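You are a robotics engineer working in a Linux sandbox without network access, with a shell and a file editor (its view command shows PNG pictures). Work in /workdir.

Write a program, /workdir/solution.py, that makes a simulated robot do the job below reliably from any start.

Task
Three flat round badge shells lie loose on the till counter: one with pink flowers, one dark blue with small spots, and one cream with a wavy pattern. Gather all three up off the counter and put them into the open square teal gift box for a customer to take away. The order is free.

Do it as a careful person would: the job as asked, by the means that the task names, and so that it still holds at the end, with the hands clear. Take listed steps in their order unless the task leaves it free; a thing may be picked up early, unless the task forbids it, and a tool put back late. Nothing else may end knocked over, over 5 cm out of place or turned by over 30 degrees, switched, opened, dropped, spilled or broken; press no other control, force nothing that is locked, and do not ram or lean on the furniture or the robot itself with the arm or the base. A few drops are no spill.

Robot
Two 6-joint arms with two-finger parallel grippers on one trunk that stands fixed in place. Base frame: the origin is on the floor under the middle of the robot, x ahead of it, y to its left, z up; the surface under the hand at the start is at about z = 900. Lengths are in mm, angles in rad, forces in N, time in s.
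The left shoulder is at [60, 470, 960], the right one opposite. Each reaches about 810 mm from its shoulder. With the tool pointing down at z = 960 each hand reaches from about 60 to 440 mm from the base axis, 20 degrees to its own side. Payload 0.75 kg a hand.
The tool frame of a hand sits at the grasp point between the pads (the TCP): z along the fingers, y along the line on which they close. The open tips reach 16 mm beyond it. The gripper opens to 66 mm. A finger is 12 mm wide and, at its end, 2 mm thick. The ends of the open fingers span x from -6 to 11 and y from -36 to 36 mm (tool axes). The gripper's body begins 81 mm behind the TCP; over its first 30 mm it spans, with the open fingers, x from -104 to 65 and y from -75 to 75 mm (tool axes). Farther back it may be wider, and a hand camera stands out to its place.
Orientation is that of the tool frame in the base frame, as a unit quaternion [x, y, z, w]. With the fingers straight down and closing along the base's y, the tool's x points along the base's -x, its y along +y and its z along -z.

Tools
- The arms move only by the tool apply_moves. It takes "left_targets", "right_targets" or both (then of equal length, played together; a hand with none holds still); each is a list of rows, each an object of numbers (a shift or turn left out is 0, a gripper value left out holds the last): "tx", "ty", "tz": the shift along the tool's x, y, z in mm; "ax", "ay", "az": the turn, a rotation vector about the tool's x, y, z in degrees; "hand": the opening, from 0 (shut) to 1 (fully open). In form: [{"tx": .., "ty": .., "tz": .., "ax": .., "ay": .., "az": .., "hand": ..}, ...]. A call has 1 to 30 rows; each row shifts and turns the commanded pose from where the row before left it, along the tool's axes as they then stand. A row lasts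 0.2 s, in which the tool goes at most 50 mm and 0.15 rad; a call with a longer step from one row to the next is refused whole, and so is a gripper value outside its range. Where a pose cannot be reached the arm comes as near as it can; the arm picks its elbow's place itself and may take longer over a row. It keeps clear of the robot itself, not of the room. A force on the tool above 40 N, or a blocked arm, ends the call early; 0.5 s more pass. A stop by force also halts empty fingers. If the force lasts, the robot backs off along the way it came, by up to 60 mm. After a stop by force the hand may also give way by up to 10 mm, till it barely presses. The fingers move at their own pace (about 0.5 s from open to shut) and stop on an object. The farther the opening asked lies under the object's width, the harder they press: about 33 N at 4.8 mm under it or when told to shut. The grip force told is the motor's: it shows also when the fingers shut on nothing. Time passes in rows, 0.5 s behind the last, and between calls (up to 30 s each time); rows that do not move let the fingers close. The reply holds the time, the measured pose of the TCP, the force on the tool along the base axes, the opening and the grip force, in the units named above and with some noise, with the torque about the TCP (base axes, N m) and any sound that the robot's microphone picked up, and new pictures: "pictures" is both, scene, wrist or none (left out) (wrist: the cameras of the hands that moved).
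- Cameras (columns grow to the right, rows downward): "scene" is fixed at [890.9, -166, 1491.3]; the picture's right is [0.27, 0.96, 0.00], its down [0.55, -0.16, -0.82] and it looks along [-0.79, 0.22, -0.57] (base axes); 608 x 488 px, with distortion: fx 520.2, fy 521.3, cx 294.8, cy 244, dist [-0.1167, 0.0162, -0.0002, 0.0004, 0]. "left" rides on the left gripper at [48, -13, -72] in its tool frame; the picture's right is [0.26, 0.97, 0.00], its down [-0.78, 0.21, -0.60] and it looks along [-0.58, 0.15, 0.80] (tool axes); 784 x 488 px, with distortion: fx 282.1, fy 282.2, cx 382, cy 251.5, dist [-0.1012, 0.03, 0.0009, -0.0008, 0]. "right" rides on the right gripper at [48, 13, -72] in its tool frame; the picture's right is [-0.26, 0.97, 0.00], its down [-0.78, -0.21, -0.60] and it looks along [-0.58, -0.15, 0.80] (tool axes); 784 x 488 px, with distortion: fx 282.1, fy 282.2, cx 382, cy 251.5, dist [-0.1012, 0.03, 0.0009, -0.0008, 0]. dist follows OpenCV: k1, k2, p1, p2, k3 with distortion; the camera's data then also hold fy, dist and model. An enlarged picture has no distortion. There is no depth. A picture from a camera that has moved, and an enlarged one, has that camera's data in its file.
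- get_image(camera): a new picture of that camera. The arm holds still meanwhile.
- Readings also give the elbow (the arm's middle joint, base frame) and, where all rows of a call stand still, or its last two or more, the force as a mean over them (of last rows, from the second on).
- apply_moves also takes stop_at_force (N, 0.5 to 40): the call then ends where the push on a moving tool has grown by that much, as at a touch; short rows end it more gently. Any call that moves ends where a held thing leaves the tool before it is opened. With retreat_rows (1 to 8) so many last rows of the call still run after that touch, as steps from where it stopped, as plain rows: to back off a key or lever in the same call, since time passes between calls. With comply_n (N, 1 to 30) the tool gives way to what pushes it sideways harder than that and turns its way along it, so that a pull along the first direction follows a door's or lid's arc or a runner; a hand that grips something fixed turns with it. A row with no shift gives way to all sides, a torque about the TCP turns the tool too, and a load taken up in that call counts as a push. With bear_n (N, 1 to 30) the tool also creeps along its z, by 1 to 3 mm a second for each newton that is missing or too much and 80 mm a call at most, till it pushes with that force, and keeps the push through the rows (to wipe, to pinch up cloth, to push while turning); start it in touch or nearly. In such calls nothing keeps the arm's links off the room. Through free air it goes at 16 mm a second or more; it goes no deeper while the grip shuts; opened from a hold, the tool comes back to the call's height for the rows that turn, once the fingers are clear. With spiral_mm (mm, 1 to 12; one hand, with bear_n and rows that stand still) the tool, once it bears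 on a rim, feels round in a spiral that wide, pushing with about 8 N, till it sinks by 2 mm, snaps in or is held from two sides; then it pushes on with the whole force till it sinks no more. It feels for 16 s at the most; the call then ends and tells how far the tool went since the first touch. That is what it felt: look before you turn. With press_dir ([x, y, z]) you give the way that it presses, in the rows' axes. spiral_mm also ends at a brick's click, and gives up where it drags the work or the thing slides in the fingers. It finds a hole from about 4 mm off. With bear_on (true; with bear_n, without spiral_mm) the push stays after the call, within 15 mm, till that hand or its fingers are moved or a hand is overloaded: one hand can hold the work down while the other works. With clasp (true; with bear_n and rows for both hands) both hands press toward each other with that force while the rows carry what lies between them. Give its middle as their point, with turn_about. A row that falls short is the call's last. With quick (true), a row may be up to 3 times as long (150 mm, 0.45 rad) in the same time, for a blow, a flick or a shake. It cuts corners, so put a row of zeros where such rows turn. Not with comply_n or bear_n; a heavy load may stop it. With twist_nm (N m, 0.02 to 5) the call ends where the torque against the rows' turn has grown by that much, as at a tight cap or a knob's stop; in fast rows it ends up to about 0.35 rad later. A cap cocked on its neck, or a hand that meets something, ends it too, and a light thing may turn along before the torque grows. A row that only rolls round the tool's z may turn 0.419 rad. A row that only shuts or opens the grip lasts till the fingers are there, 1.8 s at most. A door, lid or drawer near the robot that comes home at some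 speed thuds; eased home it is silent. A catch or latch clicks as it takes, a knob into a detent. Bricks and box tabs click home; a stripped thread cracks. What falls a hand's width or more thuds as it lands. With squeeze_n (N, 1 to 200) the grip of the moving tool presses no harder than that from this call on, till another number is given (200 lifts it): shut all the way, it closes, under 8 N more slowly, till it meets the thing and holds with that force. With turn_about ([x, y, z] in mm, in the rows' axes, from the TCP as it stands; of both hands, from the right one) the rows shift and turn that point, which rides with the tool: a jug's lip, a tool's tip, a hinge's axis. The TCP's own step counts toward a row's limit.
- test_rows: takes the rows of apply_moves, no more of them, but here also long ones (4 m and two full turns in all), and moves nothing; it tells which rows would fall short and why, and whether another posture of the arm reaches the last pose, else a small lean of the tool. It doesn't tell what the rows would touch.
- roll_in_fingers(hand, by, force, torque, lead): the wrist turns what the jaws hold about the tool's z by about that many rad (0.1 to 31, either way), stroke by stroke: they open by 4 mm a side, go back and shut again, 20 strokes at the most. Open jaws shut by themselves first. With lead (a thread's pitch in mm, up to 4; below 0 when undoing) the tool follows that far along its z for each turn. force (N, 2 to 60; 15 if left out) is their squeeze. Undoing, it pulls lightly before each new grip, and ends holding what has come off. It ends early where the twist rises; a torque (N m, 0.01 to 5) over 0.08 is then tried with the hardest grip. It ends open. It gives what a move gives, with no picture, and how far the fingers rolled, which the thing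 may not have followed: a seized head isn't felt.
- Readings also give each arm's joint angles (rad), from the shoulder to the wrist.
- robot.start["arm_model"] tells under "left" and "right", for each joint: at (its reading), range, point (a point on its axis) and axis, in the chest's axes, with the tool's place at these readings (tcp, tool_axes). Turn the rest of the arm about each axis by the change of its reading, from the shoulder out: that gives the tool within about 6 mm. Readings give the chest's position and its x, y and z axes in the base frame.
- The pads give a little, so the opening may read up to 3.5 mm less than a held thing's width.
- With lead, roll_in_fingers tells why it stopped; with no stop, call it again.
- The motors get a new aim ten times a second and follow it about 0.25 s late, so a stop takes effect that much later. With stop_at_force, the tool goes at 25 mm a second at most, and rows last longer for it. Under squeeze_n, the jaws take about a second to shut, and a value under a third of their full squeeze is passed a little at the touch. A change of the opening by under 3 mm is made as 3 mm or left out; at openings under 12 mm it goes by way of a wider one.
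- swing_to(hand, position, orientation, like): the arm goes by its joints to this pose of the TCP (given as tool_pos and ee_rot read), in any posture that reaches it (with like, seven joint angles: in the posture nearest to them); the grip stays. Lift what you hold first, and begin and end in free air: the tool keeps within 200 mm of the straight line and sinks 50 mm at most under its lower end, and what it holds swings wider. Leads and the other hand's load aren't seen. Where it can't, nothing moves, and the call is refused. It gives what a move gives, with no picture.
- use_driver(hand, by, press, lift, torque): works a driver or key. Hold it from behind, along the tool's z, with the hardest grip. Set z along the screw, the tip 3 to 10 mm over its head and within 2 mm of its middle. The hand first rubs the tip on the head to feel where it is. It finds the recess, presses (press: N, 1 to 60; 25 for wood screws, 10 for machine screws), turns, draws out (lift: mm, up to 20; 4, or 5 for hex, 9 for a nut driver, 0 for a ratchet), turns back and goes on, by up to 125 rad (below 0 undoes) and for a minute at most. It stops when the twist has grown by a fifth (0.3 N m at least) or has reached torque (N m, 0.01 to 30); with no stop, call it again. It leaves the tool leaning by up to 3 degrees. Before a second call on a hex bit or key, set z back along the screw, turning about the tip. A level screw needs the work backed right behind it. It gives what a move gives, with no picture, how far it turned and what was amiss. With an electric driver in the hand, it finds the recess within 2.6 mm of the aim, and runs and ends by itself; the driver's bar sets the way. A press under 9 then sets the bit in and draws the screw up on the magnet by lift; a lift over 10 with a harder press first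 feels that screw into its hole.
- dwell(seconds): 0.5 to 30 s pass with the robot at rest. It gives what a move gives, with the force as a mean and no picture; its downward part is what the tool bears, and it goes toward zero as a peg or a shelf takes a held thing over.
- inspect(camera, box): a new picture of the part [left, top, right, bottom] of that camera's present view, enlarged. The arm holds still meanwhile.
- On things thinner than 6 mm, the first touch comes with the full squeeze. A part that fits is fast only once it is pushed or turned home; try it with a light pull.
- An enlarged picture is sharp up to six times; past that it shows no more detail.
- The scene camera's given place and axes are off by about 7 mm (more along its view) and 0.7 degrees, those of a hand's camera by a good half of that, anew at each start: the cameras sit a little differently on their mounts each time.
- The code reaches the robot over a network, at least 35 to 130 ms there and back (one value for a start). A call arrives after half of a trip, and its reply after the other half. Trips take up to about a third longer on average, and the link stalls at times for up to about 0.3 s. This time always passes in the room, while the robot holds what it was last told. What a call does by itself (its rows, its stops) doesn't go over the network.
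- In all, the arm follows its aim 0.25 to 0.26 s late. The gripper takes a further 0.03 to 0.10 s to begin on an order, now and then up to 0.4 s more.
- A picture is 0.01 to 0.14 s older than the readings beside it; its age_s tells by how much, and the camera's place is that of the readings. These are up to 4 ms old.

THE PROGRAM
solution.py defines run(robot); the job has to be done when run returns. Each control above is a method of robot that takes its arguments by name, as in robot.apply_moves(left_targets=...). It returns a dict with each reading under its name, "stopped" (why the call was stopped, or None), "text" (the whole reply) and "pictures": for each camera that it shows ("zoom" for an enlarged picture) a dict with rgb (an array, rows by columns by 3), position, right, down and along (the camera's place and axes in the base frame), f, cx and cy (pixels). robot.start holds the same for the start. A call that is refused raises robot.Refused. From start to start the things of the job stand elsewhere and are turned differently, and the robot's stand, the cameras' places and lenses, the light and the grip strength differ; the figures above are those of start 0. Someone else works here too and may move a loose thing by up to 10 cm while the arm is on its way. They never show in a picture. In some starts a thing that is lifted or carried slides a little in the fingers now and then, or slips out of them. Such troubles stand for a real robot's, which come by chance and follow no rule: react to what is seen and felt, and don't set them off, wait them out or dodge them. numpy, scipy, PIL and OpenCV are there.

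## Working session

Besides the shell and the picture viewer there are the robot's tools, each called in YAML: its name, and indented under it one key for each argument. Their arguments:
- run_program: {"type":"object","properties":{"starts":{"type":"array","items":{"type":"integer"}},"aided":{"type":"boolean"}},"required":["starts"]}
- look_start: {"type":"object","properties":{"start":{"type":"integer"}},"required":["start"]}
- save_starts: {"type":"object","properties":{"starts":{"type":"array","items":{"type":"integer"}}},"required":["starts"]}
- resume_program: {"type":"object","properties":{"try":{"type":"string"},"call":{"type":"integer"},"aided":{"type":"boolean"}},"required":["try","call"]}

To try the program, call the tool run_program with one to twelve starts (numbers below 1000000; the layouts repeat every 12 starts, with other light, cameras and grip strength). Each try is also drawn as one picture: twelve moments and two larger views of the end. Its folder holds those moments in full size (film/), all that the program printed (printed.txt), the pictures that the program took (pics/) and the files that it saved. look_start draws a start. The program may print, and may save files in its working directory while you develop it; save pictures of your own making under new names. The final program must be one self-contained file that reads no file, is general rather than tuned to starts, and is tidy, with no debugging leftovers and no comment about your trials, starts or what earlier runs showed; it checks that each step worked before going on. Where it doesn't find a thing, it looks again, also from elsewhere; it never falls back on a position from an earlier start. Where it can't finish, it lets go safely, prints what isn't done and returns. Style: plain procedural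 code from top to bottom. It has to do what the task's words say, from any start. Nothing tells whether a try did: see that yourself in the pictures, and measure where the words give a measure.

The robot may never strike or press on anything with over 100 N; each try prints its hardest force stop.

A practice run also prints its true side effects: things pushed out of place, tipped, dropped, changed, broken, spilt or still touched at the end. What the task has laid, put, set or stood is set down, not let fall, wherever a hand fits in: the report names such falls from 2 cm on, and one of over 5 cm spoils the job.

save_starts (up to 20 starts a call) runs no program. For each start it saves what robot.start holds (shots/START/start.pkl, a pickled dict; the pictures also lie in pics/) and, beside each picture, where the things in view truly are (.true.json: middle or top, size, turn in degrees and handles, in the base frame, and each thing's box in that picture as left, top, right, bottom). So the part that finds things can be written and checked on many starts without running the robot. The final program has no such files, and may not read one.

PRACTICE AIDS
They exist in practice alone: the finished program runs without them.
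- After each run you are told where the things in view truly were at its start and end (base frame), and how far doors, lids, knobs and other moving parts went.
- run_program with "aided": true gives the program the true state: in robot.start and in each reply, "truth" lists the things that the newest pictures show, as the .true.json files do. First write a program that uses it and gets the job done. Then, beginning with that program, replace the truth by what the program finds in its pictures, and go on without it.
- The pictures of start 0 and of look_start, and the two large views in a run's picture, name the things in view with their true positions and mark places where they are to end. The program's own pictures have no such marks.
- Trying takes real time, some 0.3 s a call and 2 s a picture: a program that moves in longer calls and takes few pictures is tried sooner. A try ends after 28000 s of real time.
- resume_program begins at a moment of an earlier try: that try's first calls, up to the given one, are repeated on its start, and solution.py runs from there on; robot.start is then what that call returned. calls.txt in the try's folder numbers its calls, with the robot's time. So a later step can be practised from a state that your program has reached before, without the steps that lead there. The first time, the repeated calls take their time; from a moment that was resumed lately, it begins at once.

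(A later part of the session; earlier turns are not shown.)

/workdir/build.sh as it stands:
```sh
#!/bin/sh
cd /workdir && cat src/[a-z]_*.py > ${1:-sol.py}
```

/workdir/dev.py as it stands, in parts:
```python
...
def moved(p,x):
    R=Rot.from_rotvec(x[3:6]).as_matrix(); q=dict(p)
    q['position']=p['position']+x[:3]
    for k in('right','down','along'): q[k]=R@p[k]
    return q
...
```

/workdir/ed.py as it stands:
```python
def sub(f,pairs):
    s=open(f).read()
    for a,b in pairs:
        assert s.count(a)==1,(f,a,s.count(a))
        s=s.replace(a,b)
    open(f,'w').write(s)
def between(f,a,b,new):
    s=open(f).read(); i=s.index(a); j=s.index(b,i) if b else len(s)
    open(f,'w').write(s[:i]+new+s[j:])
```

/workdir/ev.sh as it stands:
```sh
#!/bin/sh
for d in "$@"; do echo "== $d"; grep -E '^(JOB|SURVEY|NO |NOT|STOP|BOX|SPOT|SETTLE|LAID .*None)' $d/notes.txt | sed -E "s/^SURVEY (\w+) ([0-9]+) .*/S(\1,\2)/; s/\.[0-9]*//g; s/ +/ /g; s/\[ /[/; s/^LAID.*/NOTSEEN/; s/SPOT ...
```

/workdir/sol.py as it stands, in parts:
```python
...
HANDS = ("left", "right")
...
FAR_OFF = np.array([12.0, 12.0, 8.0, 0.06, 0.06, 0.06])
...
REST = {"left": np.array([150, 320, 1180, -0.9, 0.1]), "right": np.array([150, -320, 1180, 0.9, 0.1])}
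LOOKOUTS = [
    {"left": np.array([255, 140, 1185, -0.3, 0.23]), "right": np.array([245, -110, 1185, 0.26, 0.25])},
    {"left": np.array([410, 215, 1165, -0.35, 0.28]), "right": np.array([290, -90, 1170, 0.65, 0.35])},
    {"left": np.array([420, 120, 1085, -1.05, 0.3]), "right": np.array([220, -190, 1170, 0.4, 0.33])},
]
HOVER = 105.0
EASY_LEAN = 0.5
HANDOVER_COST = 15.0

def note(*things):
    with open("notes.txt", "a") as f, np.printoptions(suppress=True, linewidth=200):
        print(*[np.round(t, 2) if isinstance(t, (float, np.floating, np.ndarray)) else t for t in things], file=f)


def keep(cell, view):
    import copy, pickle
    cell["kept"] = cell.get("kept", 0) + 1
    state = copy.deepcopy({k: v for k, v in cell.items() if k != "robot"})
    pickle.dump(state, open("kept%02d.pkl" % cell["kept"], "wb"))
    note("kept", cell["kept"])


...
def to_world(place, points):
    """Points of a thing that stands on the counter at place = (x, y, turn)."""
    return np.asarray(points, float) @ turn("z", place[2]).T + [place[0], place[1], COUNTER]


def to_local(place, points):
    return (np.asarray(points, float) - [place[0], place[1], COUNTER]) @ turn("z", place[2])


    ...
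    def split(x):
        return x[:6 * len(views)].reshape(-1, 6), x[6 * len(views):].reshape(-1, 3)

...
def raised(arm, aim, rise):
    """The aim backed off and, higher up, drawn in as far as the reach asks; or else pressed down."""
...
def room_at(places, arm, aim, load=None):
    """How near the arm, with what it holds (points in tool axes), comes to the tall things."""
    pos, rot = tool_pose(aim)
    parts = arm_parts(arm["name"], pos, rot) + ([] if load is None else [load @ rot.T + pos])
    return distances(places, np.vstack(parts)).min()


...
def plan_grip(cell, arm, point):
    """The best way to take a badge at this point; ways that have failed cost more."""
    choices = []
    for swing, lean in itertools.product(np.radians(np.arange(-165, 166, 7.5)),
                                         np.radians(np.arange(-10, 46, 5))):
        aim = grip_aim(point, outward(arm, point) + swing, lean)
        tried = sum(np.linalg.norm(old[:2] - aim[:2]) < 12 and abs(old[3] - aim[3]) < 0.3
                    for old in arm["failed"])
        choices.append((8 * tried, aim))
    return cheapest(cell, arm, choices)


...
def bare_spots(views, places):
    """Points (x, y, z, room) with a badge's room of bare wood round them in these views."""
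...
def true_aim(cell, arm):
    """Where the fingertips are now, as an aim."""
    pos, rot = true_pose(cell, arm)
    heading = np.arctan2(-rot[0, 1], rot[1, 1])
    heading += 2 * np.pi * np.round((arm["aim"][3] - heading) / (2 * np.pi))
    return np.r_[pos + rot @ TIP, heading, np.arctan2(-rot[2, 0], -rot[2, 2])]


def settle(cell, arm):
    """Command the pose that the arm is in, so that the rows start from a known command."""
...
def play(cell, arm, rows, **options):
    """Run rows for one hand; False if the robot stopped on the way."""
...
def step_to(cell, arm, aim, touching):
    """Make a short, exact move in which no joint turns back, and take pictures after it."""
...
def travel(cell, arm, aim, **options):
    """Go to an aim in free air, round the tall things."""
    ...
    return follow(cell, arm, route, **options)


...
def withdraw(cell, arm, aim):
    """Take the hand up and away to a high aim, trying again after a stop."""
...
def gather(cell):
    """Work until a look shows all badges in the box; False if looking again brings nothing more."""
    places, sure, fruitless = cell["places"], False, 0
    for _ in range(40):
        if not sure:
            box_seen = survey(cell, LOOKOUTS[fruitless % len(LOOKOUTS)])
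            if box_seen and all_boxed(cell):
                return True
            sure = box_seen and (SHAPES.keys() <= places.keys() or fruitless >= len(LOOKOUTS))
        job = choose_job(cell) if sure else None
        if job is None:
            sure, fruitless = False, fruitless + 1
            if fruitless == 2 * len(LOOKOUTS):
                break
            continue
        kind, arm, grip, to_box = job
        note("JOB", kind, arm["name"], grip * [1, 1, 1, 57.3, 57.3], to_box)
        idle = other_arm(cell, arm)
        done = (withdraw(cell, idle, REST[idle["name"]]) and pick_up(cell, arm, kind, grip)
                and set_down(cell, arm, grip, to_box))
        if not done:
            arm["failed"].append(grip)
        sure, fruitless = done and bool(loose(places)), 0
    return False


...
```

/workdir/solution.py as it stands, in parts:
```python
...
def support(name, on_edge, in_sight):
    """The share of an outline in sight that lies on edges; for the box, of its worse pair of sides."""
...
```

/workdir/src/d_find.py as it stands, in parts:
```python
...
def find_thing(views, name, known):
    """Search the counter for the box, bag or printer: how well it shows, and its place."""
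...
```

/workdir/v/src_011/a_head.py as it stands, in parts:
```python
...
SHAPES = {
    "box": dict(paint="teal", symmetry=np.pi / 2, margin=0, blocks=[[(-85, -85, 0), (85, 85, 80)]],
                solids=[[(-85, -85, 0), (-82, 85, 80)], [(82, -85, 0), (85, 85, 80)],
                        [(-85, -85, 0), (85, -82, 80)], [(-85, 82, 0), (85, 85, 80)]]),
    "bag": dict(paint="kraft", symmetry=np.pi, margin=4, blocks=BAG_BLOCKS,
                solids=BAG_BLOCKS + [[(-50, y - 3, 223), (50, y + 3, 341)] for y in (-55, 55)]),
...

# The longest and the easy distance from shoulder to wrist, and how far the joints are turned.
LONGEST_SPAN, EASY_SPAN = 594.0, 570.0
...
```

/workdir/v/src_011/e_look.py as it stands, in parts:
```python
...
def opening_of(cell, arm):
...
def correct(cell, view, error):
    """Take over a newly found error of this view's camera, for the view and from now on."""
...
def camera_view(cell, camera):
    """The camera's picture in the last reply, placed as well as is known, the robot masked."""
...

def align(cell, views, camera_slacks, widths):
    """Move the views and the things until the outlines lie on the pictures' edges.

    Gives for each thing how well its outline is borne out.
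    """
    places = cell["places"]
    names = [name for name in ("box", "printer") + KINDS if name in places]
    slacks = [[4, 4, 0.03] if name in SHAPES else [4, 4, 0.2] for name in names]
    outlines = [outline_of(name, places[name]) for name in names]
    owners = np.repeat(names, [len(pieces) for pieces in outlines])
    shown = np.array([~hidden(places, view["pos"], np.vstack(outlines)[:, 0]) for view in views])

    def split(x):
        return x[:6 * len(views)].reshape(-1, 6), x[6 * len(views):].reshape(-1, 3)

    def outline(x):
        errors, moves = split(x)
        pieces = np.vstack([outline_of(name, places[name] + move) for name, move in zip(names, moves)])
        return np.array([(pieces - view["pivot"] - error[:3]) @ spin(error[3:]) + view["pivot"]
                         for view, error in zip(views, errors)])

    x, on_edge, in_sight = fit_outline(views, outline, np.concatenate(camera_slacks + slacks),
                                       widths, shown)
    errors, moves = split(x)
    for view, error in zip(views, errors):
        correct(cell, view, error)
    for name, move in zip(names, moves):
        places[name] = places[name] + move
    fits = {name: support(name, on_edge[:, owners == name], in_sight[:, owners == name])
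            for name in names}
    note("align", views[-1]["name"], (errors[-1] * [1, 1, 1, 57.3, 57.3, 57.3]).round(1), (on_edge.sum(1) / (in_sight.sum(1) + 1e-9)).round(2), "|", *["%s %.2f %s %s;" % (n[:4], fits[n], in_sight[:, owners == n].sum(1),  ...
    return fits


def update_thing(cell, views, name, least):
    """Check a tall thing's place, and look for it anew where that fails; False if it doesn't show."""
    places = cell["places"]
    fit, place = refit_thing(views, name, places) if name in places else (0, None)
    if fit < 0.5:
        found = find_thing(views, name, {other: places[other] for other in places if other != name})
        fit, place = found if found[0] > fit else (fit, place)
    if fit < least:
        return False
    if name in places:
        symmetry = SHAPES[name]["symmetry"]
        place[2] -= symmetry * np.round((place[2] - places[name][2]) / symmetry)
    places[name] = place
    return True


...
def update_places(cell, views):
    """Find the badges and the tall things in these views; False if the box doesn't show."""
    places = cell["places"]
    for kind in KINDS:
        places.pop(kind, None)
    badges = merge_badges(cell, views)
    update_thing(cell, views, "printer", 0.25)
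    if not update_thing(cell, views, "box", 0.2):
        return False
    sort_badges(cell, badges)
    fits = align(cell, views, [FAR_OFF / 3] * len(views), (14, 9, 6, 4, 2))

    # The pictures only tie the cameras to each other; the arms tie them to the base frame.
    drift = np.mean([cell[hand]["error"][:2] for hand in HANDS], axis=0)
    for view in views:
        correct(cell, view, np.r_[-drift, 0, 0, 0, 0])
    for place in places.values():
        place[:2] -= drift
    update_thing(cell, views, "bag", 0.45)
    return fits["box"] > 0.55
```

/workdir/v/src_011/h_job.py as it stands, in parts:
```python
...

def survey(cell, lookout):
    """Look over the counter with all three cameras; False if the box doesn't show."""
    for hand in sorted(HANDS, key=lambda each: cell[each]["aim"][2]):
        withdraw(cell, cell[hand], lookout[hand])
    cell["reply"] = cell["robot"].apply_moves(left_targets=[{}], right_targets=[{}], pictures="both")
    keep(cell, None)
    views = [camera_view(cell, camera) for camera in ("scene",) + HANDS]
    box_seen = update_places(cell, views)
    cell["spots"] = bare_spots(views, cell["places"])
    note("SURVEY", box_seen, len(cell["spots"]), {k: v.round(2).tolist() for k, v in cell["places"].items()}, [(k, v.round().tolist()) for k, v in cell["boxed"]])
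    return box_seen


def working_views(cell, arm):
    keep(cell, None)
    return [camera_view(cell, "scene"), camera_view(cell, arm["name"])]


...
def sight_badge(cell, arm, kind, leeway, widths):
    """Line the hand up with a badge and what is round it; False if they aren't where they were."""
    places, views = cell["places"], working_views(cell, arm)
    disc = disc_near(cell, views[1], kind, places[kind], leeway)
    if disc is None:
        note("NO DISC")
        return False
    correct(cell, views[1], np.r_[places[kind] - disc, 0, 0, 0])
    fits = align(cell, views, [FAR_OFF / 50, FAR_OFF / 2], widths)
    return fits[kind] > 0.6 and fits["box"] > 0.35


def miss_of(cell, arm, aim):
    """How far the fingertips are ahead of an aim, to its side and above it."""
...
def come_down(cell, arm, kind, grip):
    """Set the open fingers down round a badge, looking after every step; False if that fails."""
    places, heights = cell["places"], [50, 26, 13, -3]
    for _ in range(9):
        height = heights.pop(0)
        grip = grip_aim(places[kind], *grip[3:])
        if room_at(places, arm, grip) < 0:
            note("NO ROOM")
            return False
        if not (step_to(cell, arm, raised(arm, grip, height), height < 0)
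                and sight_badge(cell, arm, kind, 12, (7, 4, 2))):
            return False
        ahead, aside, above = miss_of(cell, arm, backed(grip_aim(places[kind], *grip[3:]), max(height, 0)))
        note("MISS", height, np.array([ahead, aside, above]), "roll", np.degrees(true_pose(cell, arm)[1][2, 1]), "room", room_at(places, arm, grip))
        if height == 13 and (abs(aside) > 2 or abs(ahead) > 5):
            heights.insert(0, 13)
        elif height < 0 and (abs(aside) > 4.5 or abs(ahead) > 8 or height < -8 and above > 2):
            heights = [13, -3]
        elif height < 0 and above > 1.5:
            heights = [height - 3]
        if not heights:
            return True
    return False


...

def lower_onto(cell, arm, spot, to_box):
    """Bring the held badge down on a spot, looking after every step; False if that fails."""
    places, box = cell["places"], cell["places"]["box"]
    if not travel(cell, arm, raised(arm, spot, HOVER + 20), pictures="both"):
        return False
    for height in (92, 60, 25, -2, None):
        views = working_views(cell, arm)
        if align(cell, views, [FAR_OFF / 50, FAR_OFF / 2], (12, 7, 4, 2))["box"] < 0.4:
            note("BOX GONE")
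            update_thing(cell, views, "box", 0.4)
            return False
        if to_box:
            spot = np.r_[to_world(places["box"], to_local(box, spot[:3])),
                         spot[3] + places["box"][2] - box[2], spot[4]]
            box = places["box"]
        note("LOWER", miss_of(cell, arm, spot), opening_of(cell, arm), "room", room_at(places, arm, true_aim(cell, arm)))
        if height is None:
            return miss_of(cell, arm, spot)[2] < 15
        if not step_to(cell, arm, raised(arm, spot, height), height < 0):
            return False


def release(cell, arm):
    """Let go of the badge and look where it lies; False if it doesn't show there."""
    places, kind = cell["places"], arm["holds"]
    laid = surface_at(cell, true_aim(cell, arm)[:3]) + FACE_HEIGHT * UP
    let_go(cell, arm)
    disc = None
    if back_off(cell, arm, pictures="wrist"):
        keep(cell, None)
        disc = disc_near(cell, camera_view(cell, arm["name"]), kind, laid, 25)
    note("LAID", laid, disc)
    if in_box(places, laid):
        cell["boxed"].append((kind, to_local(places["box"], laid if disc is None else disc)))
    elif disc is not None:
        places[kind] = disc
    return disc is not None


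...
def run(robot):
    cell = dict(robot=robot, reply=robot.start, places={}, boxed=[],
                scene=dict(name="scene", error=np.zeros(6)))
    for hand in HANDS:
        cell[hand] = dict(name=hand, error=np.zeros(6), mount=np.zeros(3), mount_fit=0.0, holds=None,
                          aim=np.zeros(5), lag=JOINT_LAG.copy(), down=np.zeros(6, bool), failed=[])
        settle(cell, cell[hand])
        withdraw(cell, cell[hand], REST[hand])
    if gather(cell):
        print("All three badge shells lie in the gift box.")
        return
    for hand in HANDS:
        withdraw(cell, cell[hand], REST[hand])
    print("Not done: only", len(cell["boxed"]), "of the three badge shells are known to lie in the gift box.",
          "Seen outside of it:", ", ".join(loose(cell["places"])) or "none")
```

```bash
cd /workdir && cat > t35.py <<'EOF'
import re,glob,sys,numpy as np
np.set_printoptions(precision=1,suppress=True,linewidth=200)
S={}
for run in sorted(sum([glob.glob('runs/%s_*'%a) for a in sys.argv[1:]],[])):
    step=None; last=None
    for l in open(run+'/notes.txt'):
        if l.startswith('SPOT'): step=0; box='True' in l
        if l.startswith('JOB'): step=None; pick=0
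        if l.startswith('align'):
            m=re.findall(r'\[([^]]*)\]',l); last=[np.array(x.split(),float) for x in m[:4]]; fit=float(l.split('box ')[1].split()[0])
        if l.startswith('LOWER') and step is not None:
            if box: S.setdefault('box%d'%step,[]).append((np.linalg.norm(last[0][:2]),abs(last[0][2]),np.linalg.norm(last[0][3:]),last[1][1],np.linalg.norm(last[3][:2]),abs(last[3][2]),fit,last[2][1]))
            step+=1
        if l.startswith('MISS'): S.setdefault('pick'+l.split()[1],[]).append((np.linalg.norm(last[0][:2]),abs(last[0][2]),np.linalg.norm(last[0][3:]),last[1][1],np.linalg.norm(last[3][:2]),abs(last[3][2]),fit,last[2][1]))
print('        n  xy z rot handfit boxxy boxturn boxfit boxpieces: median | 90% | max | min')
for k,v in S.items():
    v=np.array(v); v[:,[3,6]]*=100; print('%-7s'%k,len(v),np.median(v,0),np.percentile(v,90,0)[:6],v.max(0)[:6],v.min(0)[[3,6,7]])
EOF
python t35.py 009 011; grep -vE '^(disc |kept|grip|   box|   hand|route)' runs/011_start34/notes.txt | cut -c1-200 | awk '/JOB cream left \[525/{f=1} f&&n++<26' | grep -v "^  at"
```

```text
JOB cream left [525.89  80.61 902.11  20.    25.  ] True
discs [524.64  80.16 907.22] [[3.7, -1.1, 0.0]]
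align left [ 2.9 -2.   0.3  1.5  1.7  0.2] [0.83 0.76] | box 0.79 [239   0] [-1.7 -1.2  1.4]; prin 0.52 [78 92] [-1.1 -2.7 -0.8]; crea 0.97 [90 90] [-1.5  0.7  0.2];
discs [523.1   80.86 907.43] [[-1.2, 1.1, 0.0]]
align left [-1.9 -1.6  2.6 -0.1  0.7  2.3] [0.81 0.84] | box 0.75 [219   0] [-1.6  0.1 -0.1]; prin 0.59 [78 66] [-0.5  1.  -0.2]; crea 0.95 [90 90] [-1.3  0.2  0.1];
MISS 50 [-1.46 -0.59  0.78] roll 1.0 room 8.91
discs [521.8   81.05 907.55] [[-0.0, -0.0, 0.0]]
align left [-0.2 -0.6 -0.1  0.2 -0.3  1.5] [0.82 0.88] | box 0.76 [218   0] [-0.9 -0.2 -0.1]; prin 0.65 [75 54] [0.6 2.4 1.6]; crea 0.94 [81 90] [-0.3 -0.1  0.2];
MISS 26 [-1.31  0.58  0.24] roll 0.17 room 12.96
discs [521.47  80.96 907.75] [[-0.0, 0.2, 0.0]]
align left [-0.  -0.2  0.5  0.1  0.   0.2] [0.84 0.82] | box 0.77 [224   0] [-0.5  0.1  0. ]; prin 0.65 [76 44] [-1.   0.5 -0.6]; crea 0.92 [65 90] [ 0.1 -0.1  0.4];
MISS 13 [-0.93 -0.58 -1.68] roll -0.18 room 12.2
discs [521.53  80.87 908.15] [[0.1, -0.4, 0.0]]
align left [-0.6  0.4  0.4  0.1 -0.1  0. ] [0.85 0.9 ] | box 0.81 [227   0] [-0.4  0.3 -0. ]; prin 0.69 [77 40] [-0.9  0.2 -0. ]; crea 0.97 [56 72] [-0.4  0.5  0.2];
MISS -3 [-1.74 -0.21  2.06] roll -0.1 room 11.54
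discs [521.13  81.4  908.36] [[-0.0, 0.1, 0.0]]
align left [ 0.2  0.2 -0.   0.   0.   0.2] [0.84 0.88] | box 0.79 [228   0] [-0.2  0.1  0.1]; prin 0.67 [77 40] [-0.4  0.4 -0.1]; crea 0.97 [54 73] [-0.   0.1  0.1];
MISS -6 [-1.61 -0.27  1.94] roll 0.08 room 11.38
discs [521.1   81.53 908.48] [[0.2, -0.1, 0.0]]Traceback (most recent call last):
  File "/workdir/t35.py", line 14, in <module>
    if l.startswith('MISS'): S.setdefault('pick'+l.split()[1],[]).append((np.linalg.norm(last[0][:2]),abs(last[0][2]),np.linalg.norm(last[0][3:]),last[1][1],np.linalg.norm(last[3][:2]),abs(last[3][2]),fit,last[2][1]))
                                                                                                                                                                                             ~~~~~~~^^^
IndexError: index 2 is out of bounds for axis 0 with size 2
```

```bash
cd /workdir && python - <<'EOF'
from ed import *
sub('src/e_look.py',[
('''def align(cell, views, camera_slacks, widths):
    """Move the views and the things until the outlines lie on the pictures' edges.

    Gives for each thing how well its outline is borne out.
    """''','''def align(cell, views, camera_slacks, widths, adopt=True):
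    """Move the views and the things until the outlines lie on the pictures' edges.

    Gives for each thing how well its outline is borne out; the moves are kept if adopt is set.
    """'''),
('else [4, 4, 0.2] for','else [4, 4, 0.005] for'),
('''    errors, moves = split(x)
    for view, error in zip(views, errors):
        correct(cell, view, error)
    for name, move in zip(names, moves):
        places[name] = places[name] + move
''','''    errors, moves = split(x)
    if adopt:
        for view, error in zip(views, errors):
            correct(cell, view, error)
        places.update({name: places[name] + move for name, move in zip(names, moves)})
'''),
('''    if fit < 0.5:
        found = find_thing(views, name, {other: places[other] for other in places if other != name})
        fit, place = found if found[0] > fit else (fit, place)
''','''    if fit < 0.6:
        found = find_thing(views, name, {other: places[other] for other in places if other != name})
        fit, place = found if found[0] > fit + 0.1 else (fit, place)
'''),
('''    update_thing(cell, views, "bag", 0.45)
''','''    if fits.get("printer", 0) < 0.6:
        update_thing(cell, views, "printer", 0.6)
    update_thing(cell, views, "bag", 0.6)
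''')])
between('src/h_job.py','def survey','def working_views','''def look_from(cell, arm, aim, camera):
    """Take the hand to a high aim, and give the view of this camera from there."""
    withdraw(cell, arm, aim)
    play(cell, arm, [{}], pictures="scene" if camera == "scene" else "wrist")
    keep(cell, None)
    return camera_view(cell, camera)


def survey(cell, lookout):
    """Look over the counter with all three cameras in turn; False if the box doesn't show."""
    lower, higher = sorted((cell[hand] for hand in HANDS), key=lambda arm: arm["aim"][2])
    withdraw(cell, lower, REST[lower["name"]])
    views = [look_from(cell, higher, REST[higher["name"]], "scene")]
    views += [look_from(cell, cell[hand], lookout[hand], hand) for hand in HANDS]
    box_seen = update_places(cell, views)
    cell["spots"] = bare_spots(views, cell["places"])
    note("SURVEY", box_seen, len(cell["spots"]), {k: v.round(2).tolist() for k, v in cell["places"].items()}, [(k, v.round().tolist()) for k, v in cell["boxed"]])
    return box_seen


''')
sub('src/h_job.py',[
('''        elif height < 0 and (abs(aside) > 4.5 or abs(ahead) > 8 or height < -8 and above > 2):
            heights = [13, -3]
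        elif height < 0 and above > 1.5:
''','''        elif height < 0 and (abs(aside) > 4.5 or abs(ahead) > 8 or height == -9 and above > 3.5):
            heights = [13, -3]
        elif -9 < height < 0 and above > 1.5:
'''),
('''        settle(cell, cell[hand])
        withdraw(cell, cell[hand], REST[hand])
''','''        settle(cell, cell[hand])
''')])
between('src/h_job.py','def lower_onto','def release','''def lower_onto(cell, arm, spot, to_box):
    """Bring the held badge down on a spot, looking before every step; False if that fails.

    Below the box's rim the pictures show too little to steer by, and only check the box's place.
    """
    places, box = cell["places"], cell["places"]["box"]
    if not travel(cell, arm, raised(arm, spot, HOVER + 20), pictures="both"):
        return False
    for height in (92, 60, 25, -2):
        views = working_views(cell, arm)
        if align(cell, views, [FAR_OFF / 50, FAR_OFF / 3], (12, 7, 4, 2), adopt=height >= 60)["box"] < 0.4:
            note("BOX GONE")
            update_thing(cell, views, "box", 0.4)
            return False
        if to_box:
            spot = np.r_[to_world(places["box"], to_local(box, spot[:3])),
                         spot[3] + places["box"][2] - box[2], spot[4]]
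            box = places["box"]
        note("LOWER", miss_of(cell, arm, spot), opening_of(cell, arm), "room", room_at(places, arm, true_aim(cell, arm)))
        if not step_to(cell, arm, raised(arm, spot, height), height < 0):
            return False
    note("DOWN", miss_of(cell, arm, spot), to_local(places["box"], spot[:3]))
    return miss_of(cell, arm, spot)[2] < 15


''')
sub('t35.py',[("if l.startswith('MISS'):","if l.startswith('MISS') and len(last[3])==3:"),("if box: S","if box and len(last[3])==3: S")])
EOF
./build.sh; python t35.py 009 011
```

```text
        n  xy z rot handfit boxxy boxturn boxfit boxpieces: median | 90% | max | min
pick50  11 [ 1.5  0.5  0.6 87.   0.9  0.2 84.   0. ] [ 2.5  2.   1.3 91.   1.6  0.3] [ 2.9  2.6  2.4 95.   3.5  2.2] [84. 75.  0.]
pick26  11 [ 0.6  0.2  0.2 87.   0.9  0.1 87.   0. ] [ 1.6  0.5  0.6 92.   1.7  0.5] [ 2.1  0.8  1.5 92.   1.8  1.5] [83. 74.  0.]
pick13  13 [ 0.4  0.2  0.2 88.   0.5  0.  84.   0. ] [ 0.9  0.6  0.4 93.6  1.4  0.3] [ 1.1  0.7  0.4 96.   2.   0.9] [82. 77.  0.]
pick-3  12 [ 0.7  0.3  0.2 89.5  0.5  0.  82.5  0. ] [ 0.9  0.7  1.1 92.8  0.6  0.1] [ 1.1  0.9  1.3 95.   0.6  0.5] [81. 77.  0.]
box0    9 [ 3.8  1.3  1.1 85.   1.1  0.2 80.  64. ] [ 6.   4.   2.5 96.4  3.   1.3] [ 7.1  5.8  2.8 98.   4.1  1.9] [70. 76. 50.]
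box1    9 [ 1.   0.2  0.3 90.   0.6  0.1 85.  52. ] [ 2.6  1.4  0.8 98.   2.8  0.7] [ 3.1  2.   1.1 98.   3.5  0.9] [69. 72. 45.]
box2    9 [ 1.6  0.4  0.5 90.   0.6  0.  80.  52. ] [ 5.7  1.1  1.8 96.4  2.   0.1] [ 6.1  1.3  1.8 98.   2.   0.1] [60. 74. 48.]
box3    9 [ 2.9  0.8  0.6 89.   0.8  0.1 87.  34. ] [  6.6   1.3   1.7 100.    2.4   1.3] [ 17.    1.9   2.1 100.    3.4   1.5] [56. 69. 30.]
box4    9 [ 2.8  0.5  0.6 93.   0.6  0.  87.  31. ] [  4.7   1.3   1.6 100.    2.6   0.7] [  6.    3.1   2.  100.    2.6   1.1] [67. 70. 17.]
pick-6  3 [ 0.3  0.1  0.2 92.   0.4  0.1 82.   0. ] [ 0.5  0.1  0.2 94.4  0.4  0.1] [ 0.5  0.1  0.2 95.   0.4  0.1] [88. 79.  0.]
pick-9  1 [ 0.   0.2  0.1 92.   0.2  0.  80.   0. ] [ 0.   0.2  0.1 92.   0.2  0. ] [ 0.   0.2  0.1 92.   0.2  0. ] [92. 80.  0.]
```

```bash
cd /workdir && ./build.sh && python - <<'EOF'
s=open('sol.py').read()
s=s.replace('choices.append((8 * tried, aim))','choices.append((8 * tried + 60 * (lean < 0.75), aim))')
s=s.replace('HOVER = 105.0\n','HOVER = 105.0\nLOOKOUTS_TRY = LOOKOUTS[::-1]\n').replace('survey(cell, LOOKOUTS[fruitless','survey(cell, LOOKOUTS_TRY[fruitless')
open('solution.py','w').write(s)
EOF
```

```text
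(no output)
```

run_program:
  starts: [27,23]

```text
start 27: the program ran to its end; ended at 141 s after 58 calls; force stops 0; side effects: none; picture: runs/012_start27/film.png
truly, at the start (base frame, mm): badge blank middle [327.0, 61.0, 903.0], turned -43.0 degrees; open gift box middle [395.0, -184.0, 940.0], turned -138.0 degrees; badge blank middle [440.0, 10.0, 903.0], turned -90.0 degrees; badge blank middle [520.0, -10.0, 903.0], turned -90.0 degrees; order card middle [350.0, 210.0, 900.0], turned -90.0 degrees; paper carrier bag middle [430.0, -370.0, 1016.0]; receipt printer lid middle [595.0, 155.0, 1004.0], turned to -0.0 degrees (shut 0.0, open 95.0); gift card middle [314.0, 370.0, 930.0], turned -90.0 degrees; gift card middle [337.0, 370.0, 930.0], turned -90.0 degrees; gift card holder middle [325.0, 370.0, 911.0], turned -90.0 degrees; receipt printer middle [543.0, 120.0, 939.0], turned -90.0 degrees; pen middle [570.0, -250.0, 905.0], turned -78.0 degrees; card terminal middle [480.0, 370.0, 935.0], turned -90.0 degrees
truly, at the end (base frame, mm): badge blank middle [422.0, -158.0, 907.0], turned -79.0 degrees; open gift box middle [396.0, -183.0, 940.0], turned -138.0 degrees; badge blank middle [419.0, -164.0, 914.0], turned -38.0 degrees; badge blank middle [370.0, -207.0, 907.0], turned -84.0 degrees; receipt printer lid middle [595.0, 155.0, 1004.0], turned to -0.0 degrees (shut 0.0, open 95.0); order card middle [350.0, 210.0, 900.0], turned -90.0 degrees; receipt printer middle [543.0, 120.0, 939.0], turned -90.0 degrees; gift card middle [337.0, 370.0, 930.0], turned -90.0 degrees; gift card middle [314.0, 370.0, 930.0], turned -90.0 degrees; gift card holder middle [325.0, 370.0, 911.0], turned -90.0 degrees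; paper carrier bag middle [430.0, -370.0, 1016.0]; till roll middle [700.0, -50.0, 928.0], turned -90.0 degrees; receipt printer cord middle [762.0, 63.0, 917.0]; receipt printer plug middle [828.0, 50.0, 995.0], turned -90.0 degrees; pen middle [570.0, -250.0, 905.0], turned -78.0 degrees
truly, parts that move: receipt printer lid turns from 0 (shut) to 95 (open) degrees: -0 at the start, -0 to -0 on the way, -0 at the end; till cash key slides from 0 (shut) to 5 (open) mm: -0 at the start, -0 to -0 on the way, -0 at the end
All three badge shells lie in the gift box.

start 23: the program ran to its end; ended at 140 s after 58 calls; force stops 0; side effects: none; picture: runs/012_start23/film.png
truly, at the start (base frame, mm): badge blank middle [298.0, 49.0, 903.0], turned 115.0 degrees; open gift box middle [314.0, -200.0, 940.0], turned 179.0 degrees; badge blank middle [390.0, 10.0, 903.0], turned -90.0 degrees; badge blank middle [470.0, -10.0, 903.0], turned -90.0 degrees; till cash key middle [350.0, 650.0, 1046.0], slid to -0.0 (shut 0.0, open 5.0); paper carrier bag middle [380.0, -370.0, 1016.0]; gift card middle [286.0, 370.0, 930.0], turned -90.0 degrees; gift card middle [264.0, 370.0, 930.0], turned -90.0 degrees; till no sale key middle [445.0, 650.0, 1046.0], slid to -0.0 (shut 0.0, open 5.0); gift card holder middle [275.0, 370.0, 911.0], turned -90.0 degrees; till card key middle [350.0, 720.0, 1046.0], slid to -0.0 (shut 0.0, open 5.0); card terminal middle [430.0, 370.0, 935.0], turned -90.0 degrees; till void key middle [445.0, 720.0, 1046.0], slid to -0.0 (shut 0.0, open 5.0); pen middle [520.0, -250.0, 905.0], turned -78.0 degrees; till three key middle [373.0, 797.0, 1046.0], slid to -0.0 (shut 0.0, open 5.0); till add key middle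 [337.0, 814.0, 1046.0], slid to -0.0 (shut 0.0, open 5.0)
truly, at the end (base frame, mm): badge blank middle [348.0, -199.0, 907.0], turned 73.0 degrees; open gift box middle [316.0, -199.0, 940.0], turned 179.0 degrees; badge blank middle [315.0, -165.0, 912.0], turned -15.0 degrees; badge blank middle [287.0, -200.0, 914.0], turned -120.0 degrees; receipt printer lid middle [545.0, 155.0, 1004.0], turned to -0.0 degrees (shut 0.0, open 95.0); receipt printer middle [493.0, 120.0, 939.0], turned -90.0 degrees; order card middle [300.0, 210.0, 900.0], turned -90.0 degrees; paper carrier bag middle [380.0, -370.0, 1016.0]; card terminal middle [430.0, 370.0, 935.0], turned -90.0 degrees; gift card middle [286.0, 370.0, 930.0], turned -90.0 degrees; till roll middle [650.0, -50.0, 928.0], turned -90.0 degrees; gift card middle [264.0, 370.0, 930.0], turned -90.0 degrees; gift card holder middle [275.0, 370.0, 911.0], turned -90.0 degrees; receipt printer cord middle [712.0, 63.0, 917.0]; receipt printer plug middle [778.0, 50.0, 995.0], turned -90.0 degrees; card terminal cord middle [661.0, 364.0, 912.0]
truly, parts that move: till cash key slides from 0 (shut) to 5 (open) mm: -0 at the start, -0 to -0 on the way, -0 at the end; till no sale key slides from 0 (shut) to 5 (open) mm: -0 at the start, -0 to -0 on the way, -0 at the end; till card key slides from 0 (shut) to 5 (open) mm: -0 at the start, -0 to -0 on the way, -0 at the end; till void key slides from 0 (shut) to 5 (open) mm: -0 at the start, -0 to -0 on the way, -0 at the end; till three key slides from 0 (shut) to 5 (open) mm: -0 at the start, -0 to -0 on the way, -0 at the end; till add key slides from 0 (shut) to 5 (open) mm: -0 at the start, -0 to -0 on the way, -0 at the end; receipt printer lid turns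 from 0 (shut) to 95 (open) degrees: -0 at the start, -0 to -0 on the way, -0 at the end; till rolls drawer slides from 0 (shut) to 390 (open) mm: 0 at the start, 0 to 0 on the way, 0 at the end
All three badge shells lie in the gift box.
```

```bash
cd /workdir && ./ev.sh runs/012_*; python t35.py 012; grep -hE '^(MISS -|GRIP|DOWN|LAID|refit bag|align)' runs/012_start27/notes.txt | awk '!/^align/ || n++<1' | cut -c1-200;  grep -hE '^(MISS -|GRIP|DOWN|LAID|refit bag|align)' runs/012_start23/notes.txt | awk '!/^align/ || n++<1' | cut -c1-200
```

```text
== runs/012_start23
S(True,47)
  JOB flowered right [302 50 903 42 45 ] True;to True [353 -203 912 -1 20 ]
  JOB dark blue right [397 7 903 17 45 ] True;to True [316 -168 920 89 15 ]
  JOB cream right [474 -14 903 32 45 ] True;to True [295 -203 926 -0 20 ];S(True,96);

== runs/012_start27
S(True,22)
  JOB flowered right [334 61 903 77 45 ] True;to True [431 -164 912 42 20 ]
  JOB dark blue right [451 3 903 -9 45 ] True;to True [431 -160 918 42 25 ]
  JOB cream right [526 -12 902 36 25 ] True;to True [376 -207 910 42 0 ];S(True,61);

        n  xy z rot handfit boxxy boxturn boxfit boxpieces: median | 90% | max | min
pick50  6 [ 2.1  0.9  0.4 89.   0.9  0.2 98.   7. ] [ 4.2  2.7  0.8 90.5  2.   0.3] [ 4.4  3.1  1.  91.   2.   0.3] [81. 89.  0.]
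pick26  6 [ 1.2  0.5  0.2 89.   0.9  0.1 98.5  0. ] [ 1.9  0.8  0.5 92.   1.7  0.1] [ 2.2  1.   0.5 94.   2.2  0.1] [79. 81.  0.]
pick13  6 [ 0.6  0.2  0.2 85.   0.9  0.  98.   0. ] [ 1.9  0.3  0.7 93.   1.1  0.1] [ 2.2  0.3  0.8 94.   1.3  0.1] [76. 84.  0.]
pick-3  6 [ 0.4  0.1  0.2 82.5  1.1  0.1 96.   0. ] [ 1.   0.2  0.4 89.5  1.6  0.1] [ 1.4  0.2  0.5 91.   1.7  0.1] [75. 73.  0.]
box0    6 [ 4.5  5.   1.2 90.   1.4  0.1 95.  67. ] [ 7.2  6.3  1.7 96.5  2.8  0.1] [ 8.2  7.5  1.8 97.   3.3  0.1] [79. 95. 59.]
box1    6 [ 4.1  0.3  0.3 89.   0.5  0.1 94.  54. ] [ 6.8  0.7  0.9 93.5  1.5  0.2] [ 7.1  0.8  1.3 95.   1.9  0.2] [78. 87. 50.]
box2    6 [ 2.   0.6  0.4 83.   0.7  0.1 94.  55.5] [ 2.7  0.9  0.7 87.5  1.6  0.1] [ 2.9  1.1  0.8 91.   2.5  0.1] [73. 86. 50.]
box3    6 [ 3.4  1.4  0.7 88.   1.3  0.1 92.5 36.5] [ 5.1  1.9  1.  97.   2.   0.1] [  6.    2.1   1.3 100.    2.3   0.1] [80. 84. 34.]
align right [-1.7 -4.8  4.3  0.   0.1  0.5] [0.97 0.94 0.94] | box 0.98 [238  92 233] [-0.6 -2.9  0.5]; prin 0.83 [33 72 76] [-1.5  1.3  0.2]; flow 0.99 [90 34 90] [-2.2  0.2  0. ]; dark 0.95 [90 90 8
refit bag [ 439.37 -374.04    0.  ] 0.83 131 [0.61 0.18 0.38]
refit bag [ 439.36 -374.01    3.14] 0.83 130 [0.61 0.18 0.37]
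MISS -3 [-0.15 -1.09 -1.54] roll -0.02 room 28.72
GRIP 56.0
DOWN [-0.05 -0.05 -0.59] [36.85  0.   12.3 ]
LAID [ 430.64 -166.48  908.  ] [ 427.6 -170.   908. ]
MISS -3 [-0.37  2.15 -0.92] roll 0.64 room 15.68
GRIP 55.7
DOWN [-1.6   0.73 -2.87] [37.33 -0.   18.19]
LAID [ 428.93 -162.01  915.  ] [ 427.87 -164.69  915.  ]
MISS -3 [ 0.5  -0.61 -1.78] roll -0.05 room 21.22
GRIP 56.1
DOWN [-0.41  0.43 -0.47] [-33.    -0.    10.59]
LAID [ 375.54 -209.47  908.  ] [ 375.13 -210.87  908.  ]
refit bag [ 440.89 -374.      0.  ] 0.8 130 [0.61 0.19 0.4 ]
align right [ 5.1 -2.3  0.6  0.8  0.8  0.1] [0.95 0.91 0.98] | box 0.99 [237  54 217] [ 0.2  1.7 -0.1]; prin 0.79 [103  68  61] [ 0.3  0.2 -0.3]; flow 1.00 [90 34 90] [3.1 3.4 0. ]; dark 0.97 [90 90 7
refit bag [ 378.74 -372.21   -0.01] 0.85 94 [0.4  0.01 0.4 ]
refit bag [ 378.74 -372.21    3.13] 0.85 94 [0.4  0.01 0.4 ]
MISS -3 [ 0.07  0.1  -1.43] roll 0.29 room 47.95
GRIP 56.3
DOWN [-1.37  0.83 -1.24] [36.85  0.   12.3 ]
LAID [ 350.43 -204.95  908.  ] [ 346.92 -206.12  908.  ]
MISS -3 [-0.6   0.78 -0.84] roll 0.21 room 27.15
GRIP 56.4
DOWN [ 0.47 -0.23 -0.55] [ 0.   36.48 20.4 ]
LAID [ 315.55 -169.94  915.  ] [ 310.4  -173.83  915.  ]
MISS -3 [-0.86  0.34 -1.54] roll -0.08 room 13.64
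GRIP 56.4
DOWN [-0.86  0.8  -1.38] [-23.15   0.    26.3 ]
LAID [ 293.12 -206.65  922.  ] [ 284.04 -208.46  922.  ]
refit bag [ 381.14 -374.33   -0.01] 0.86 84 [0.39 0.04 0.29]
```

```bash
cd /workdir && python - <<'EOF'
from ed import *
between('src/e_look.py','    errors, moves = split(x)\n    if adopt:','def update_thing','''    fits = {name: support(name, on_edge[:, owners == name], in_sight[:, owners == name])
            for name in names}
    errors, moves = split(x)
    if adopt and fits["box"] > BOX_FIT:
        for view, error in zip(views, errors):
            correct(cell, view, error)
        places.update({name: places[name] + move for name, move in zip(names, moves)})
    note("align", views[-1]["name"], (errors[-1] * [1, 1, 1, 57.3, 57.3, 57.3]).round(1), (on_edge.sum(1) / (in_sight.sum(1) + 1e-9)).round(2), "|", *["%s %.2f %s %s;" % (n[:4], fits[n], in_sight[:, owners == n].sum(1), (m * [1, 1, 57.3 if n in SHAPES else 1]).round(1)) for n, m in zip(names, moves)])
    return fits


''')
sub('src/e_look.py',[('''    Gives for each thing how well its outline is borne out; the moves are kept if adopt is set.
''','''    Gives for each thing how well its outline is borne out. With adopt, the moves are kept if
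    the box is where it was.
''')])
sub('src/a_head.py',[('''# The longest and''','''# The least share of the box's outline that lies on edges while it hasn't been moved.
BOX_FIT = 0.45

# The longest and''')])
sub('src/h_job.py',[('fits["box"] > 0.35','fits["box"] > BOX_FIT'),('''["box"] < 0.4:''','''["box"] <= BOX_FIT:'''),('"box", 0.4)','"box", BOX_FIT)')])
EOF
./build.sh solution.py; ./build.sh; mkdir -p v/src_013 && cp src/* v/src_013/
```

```text
(no output)
```

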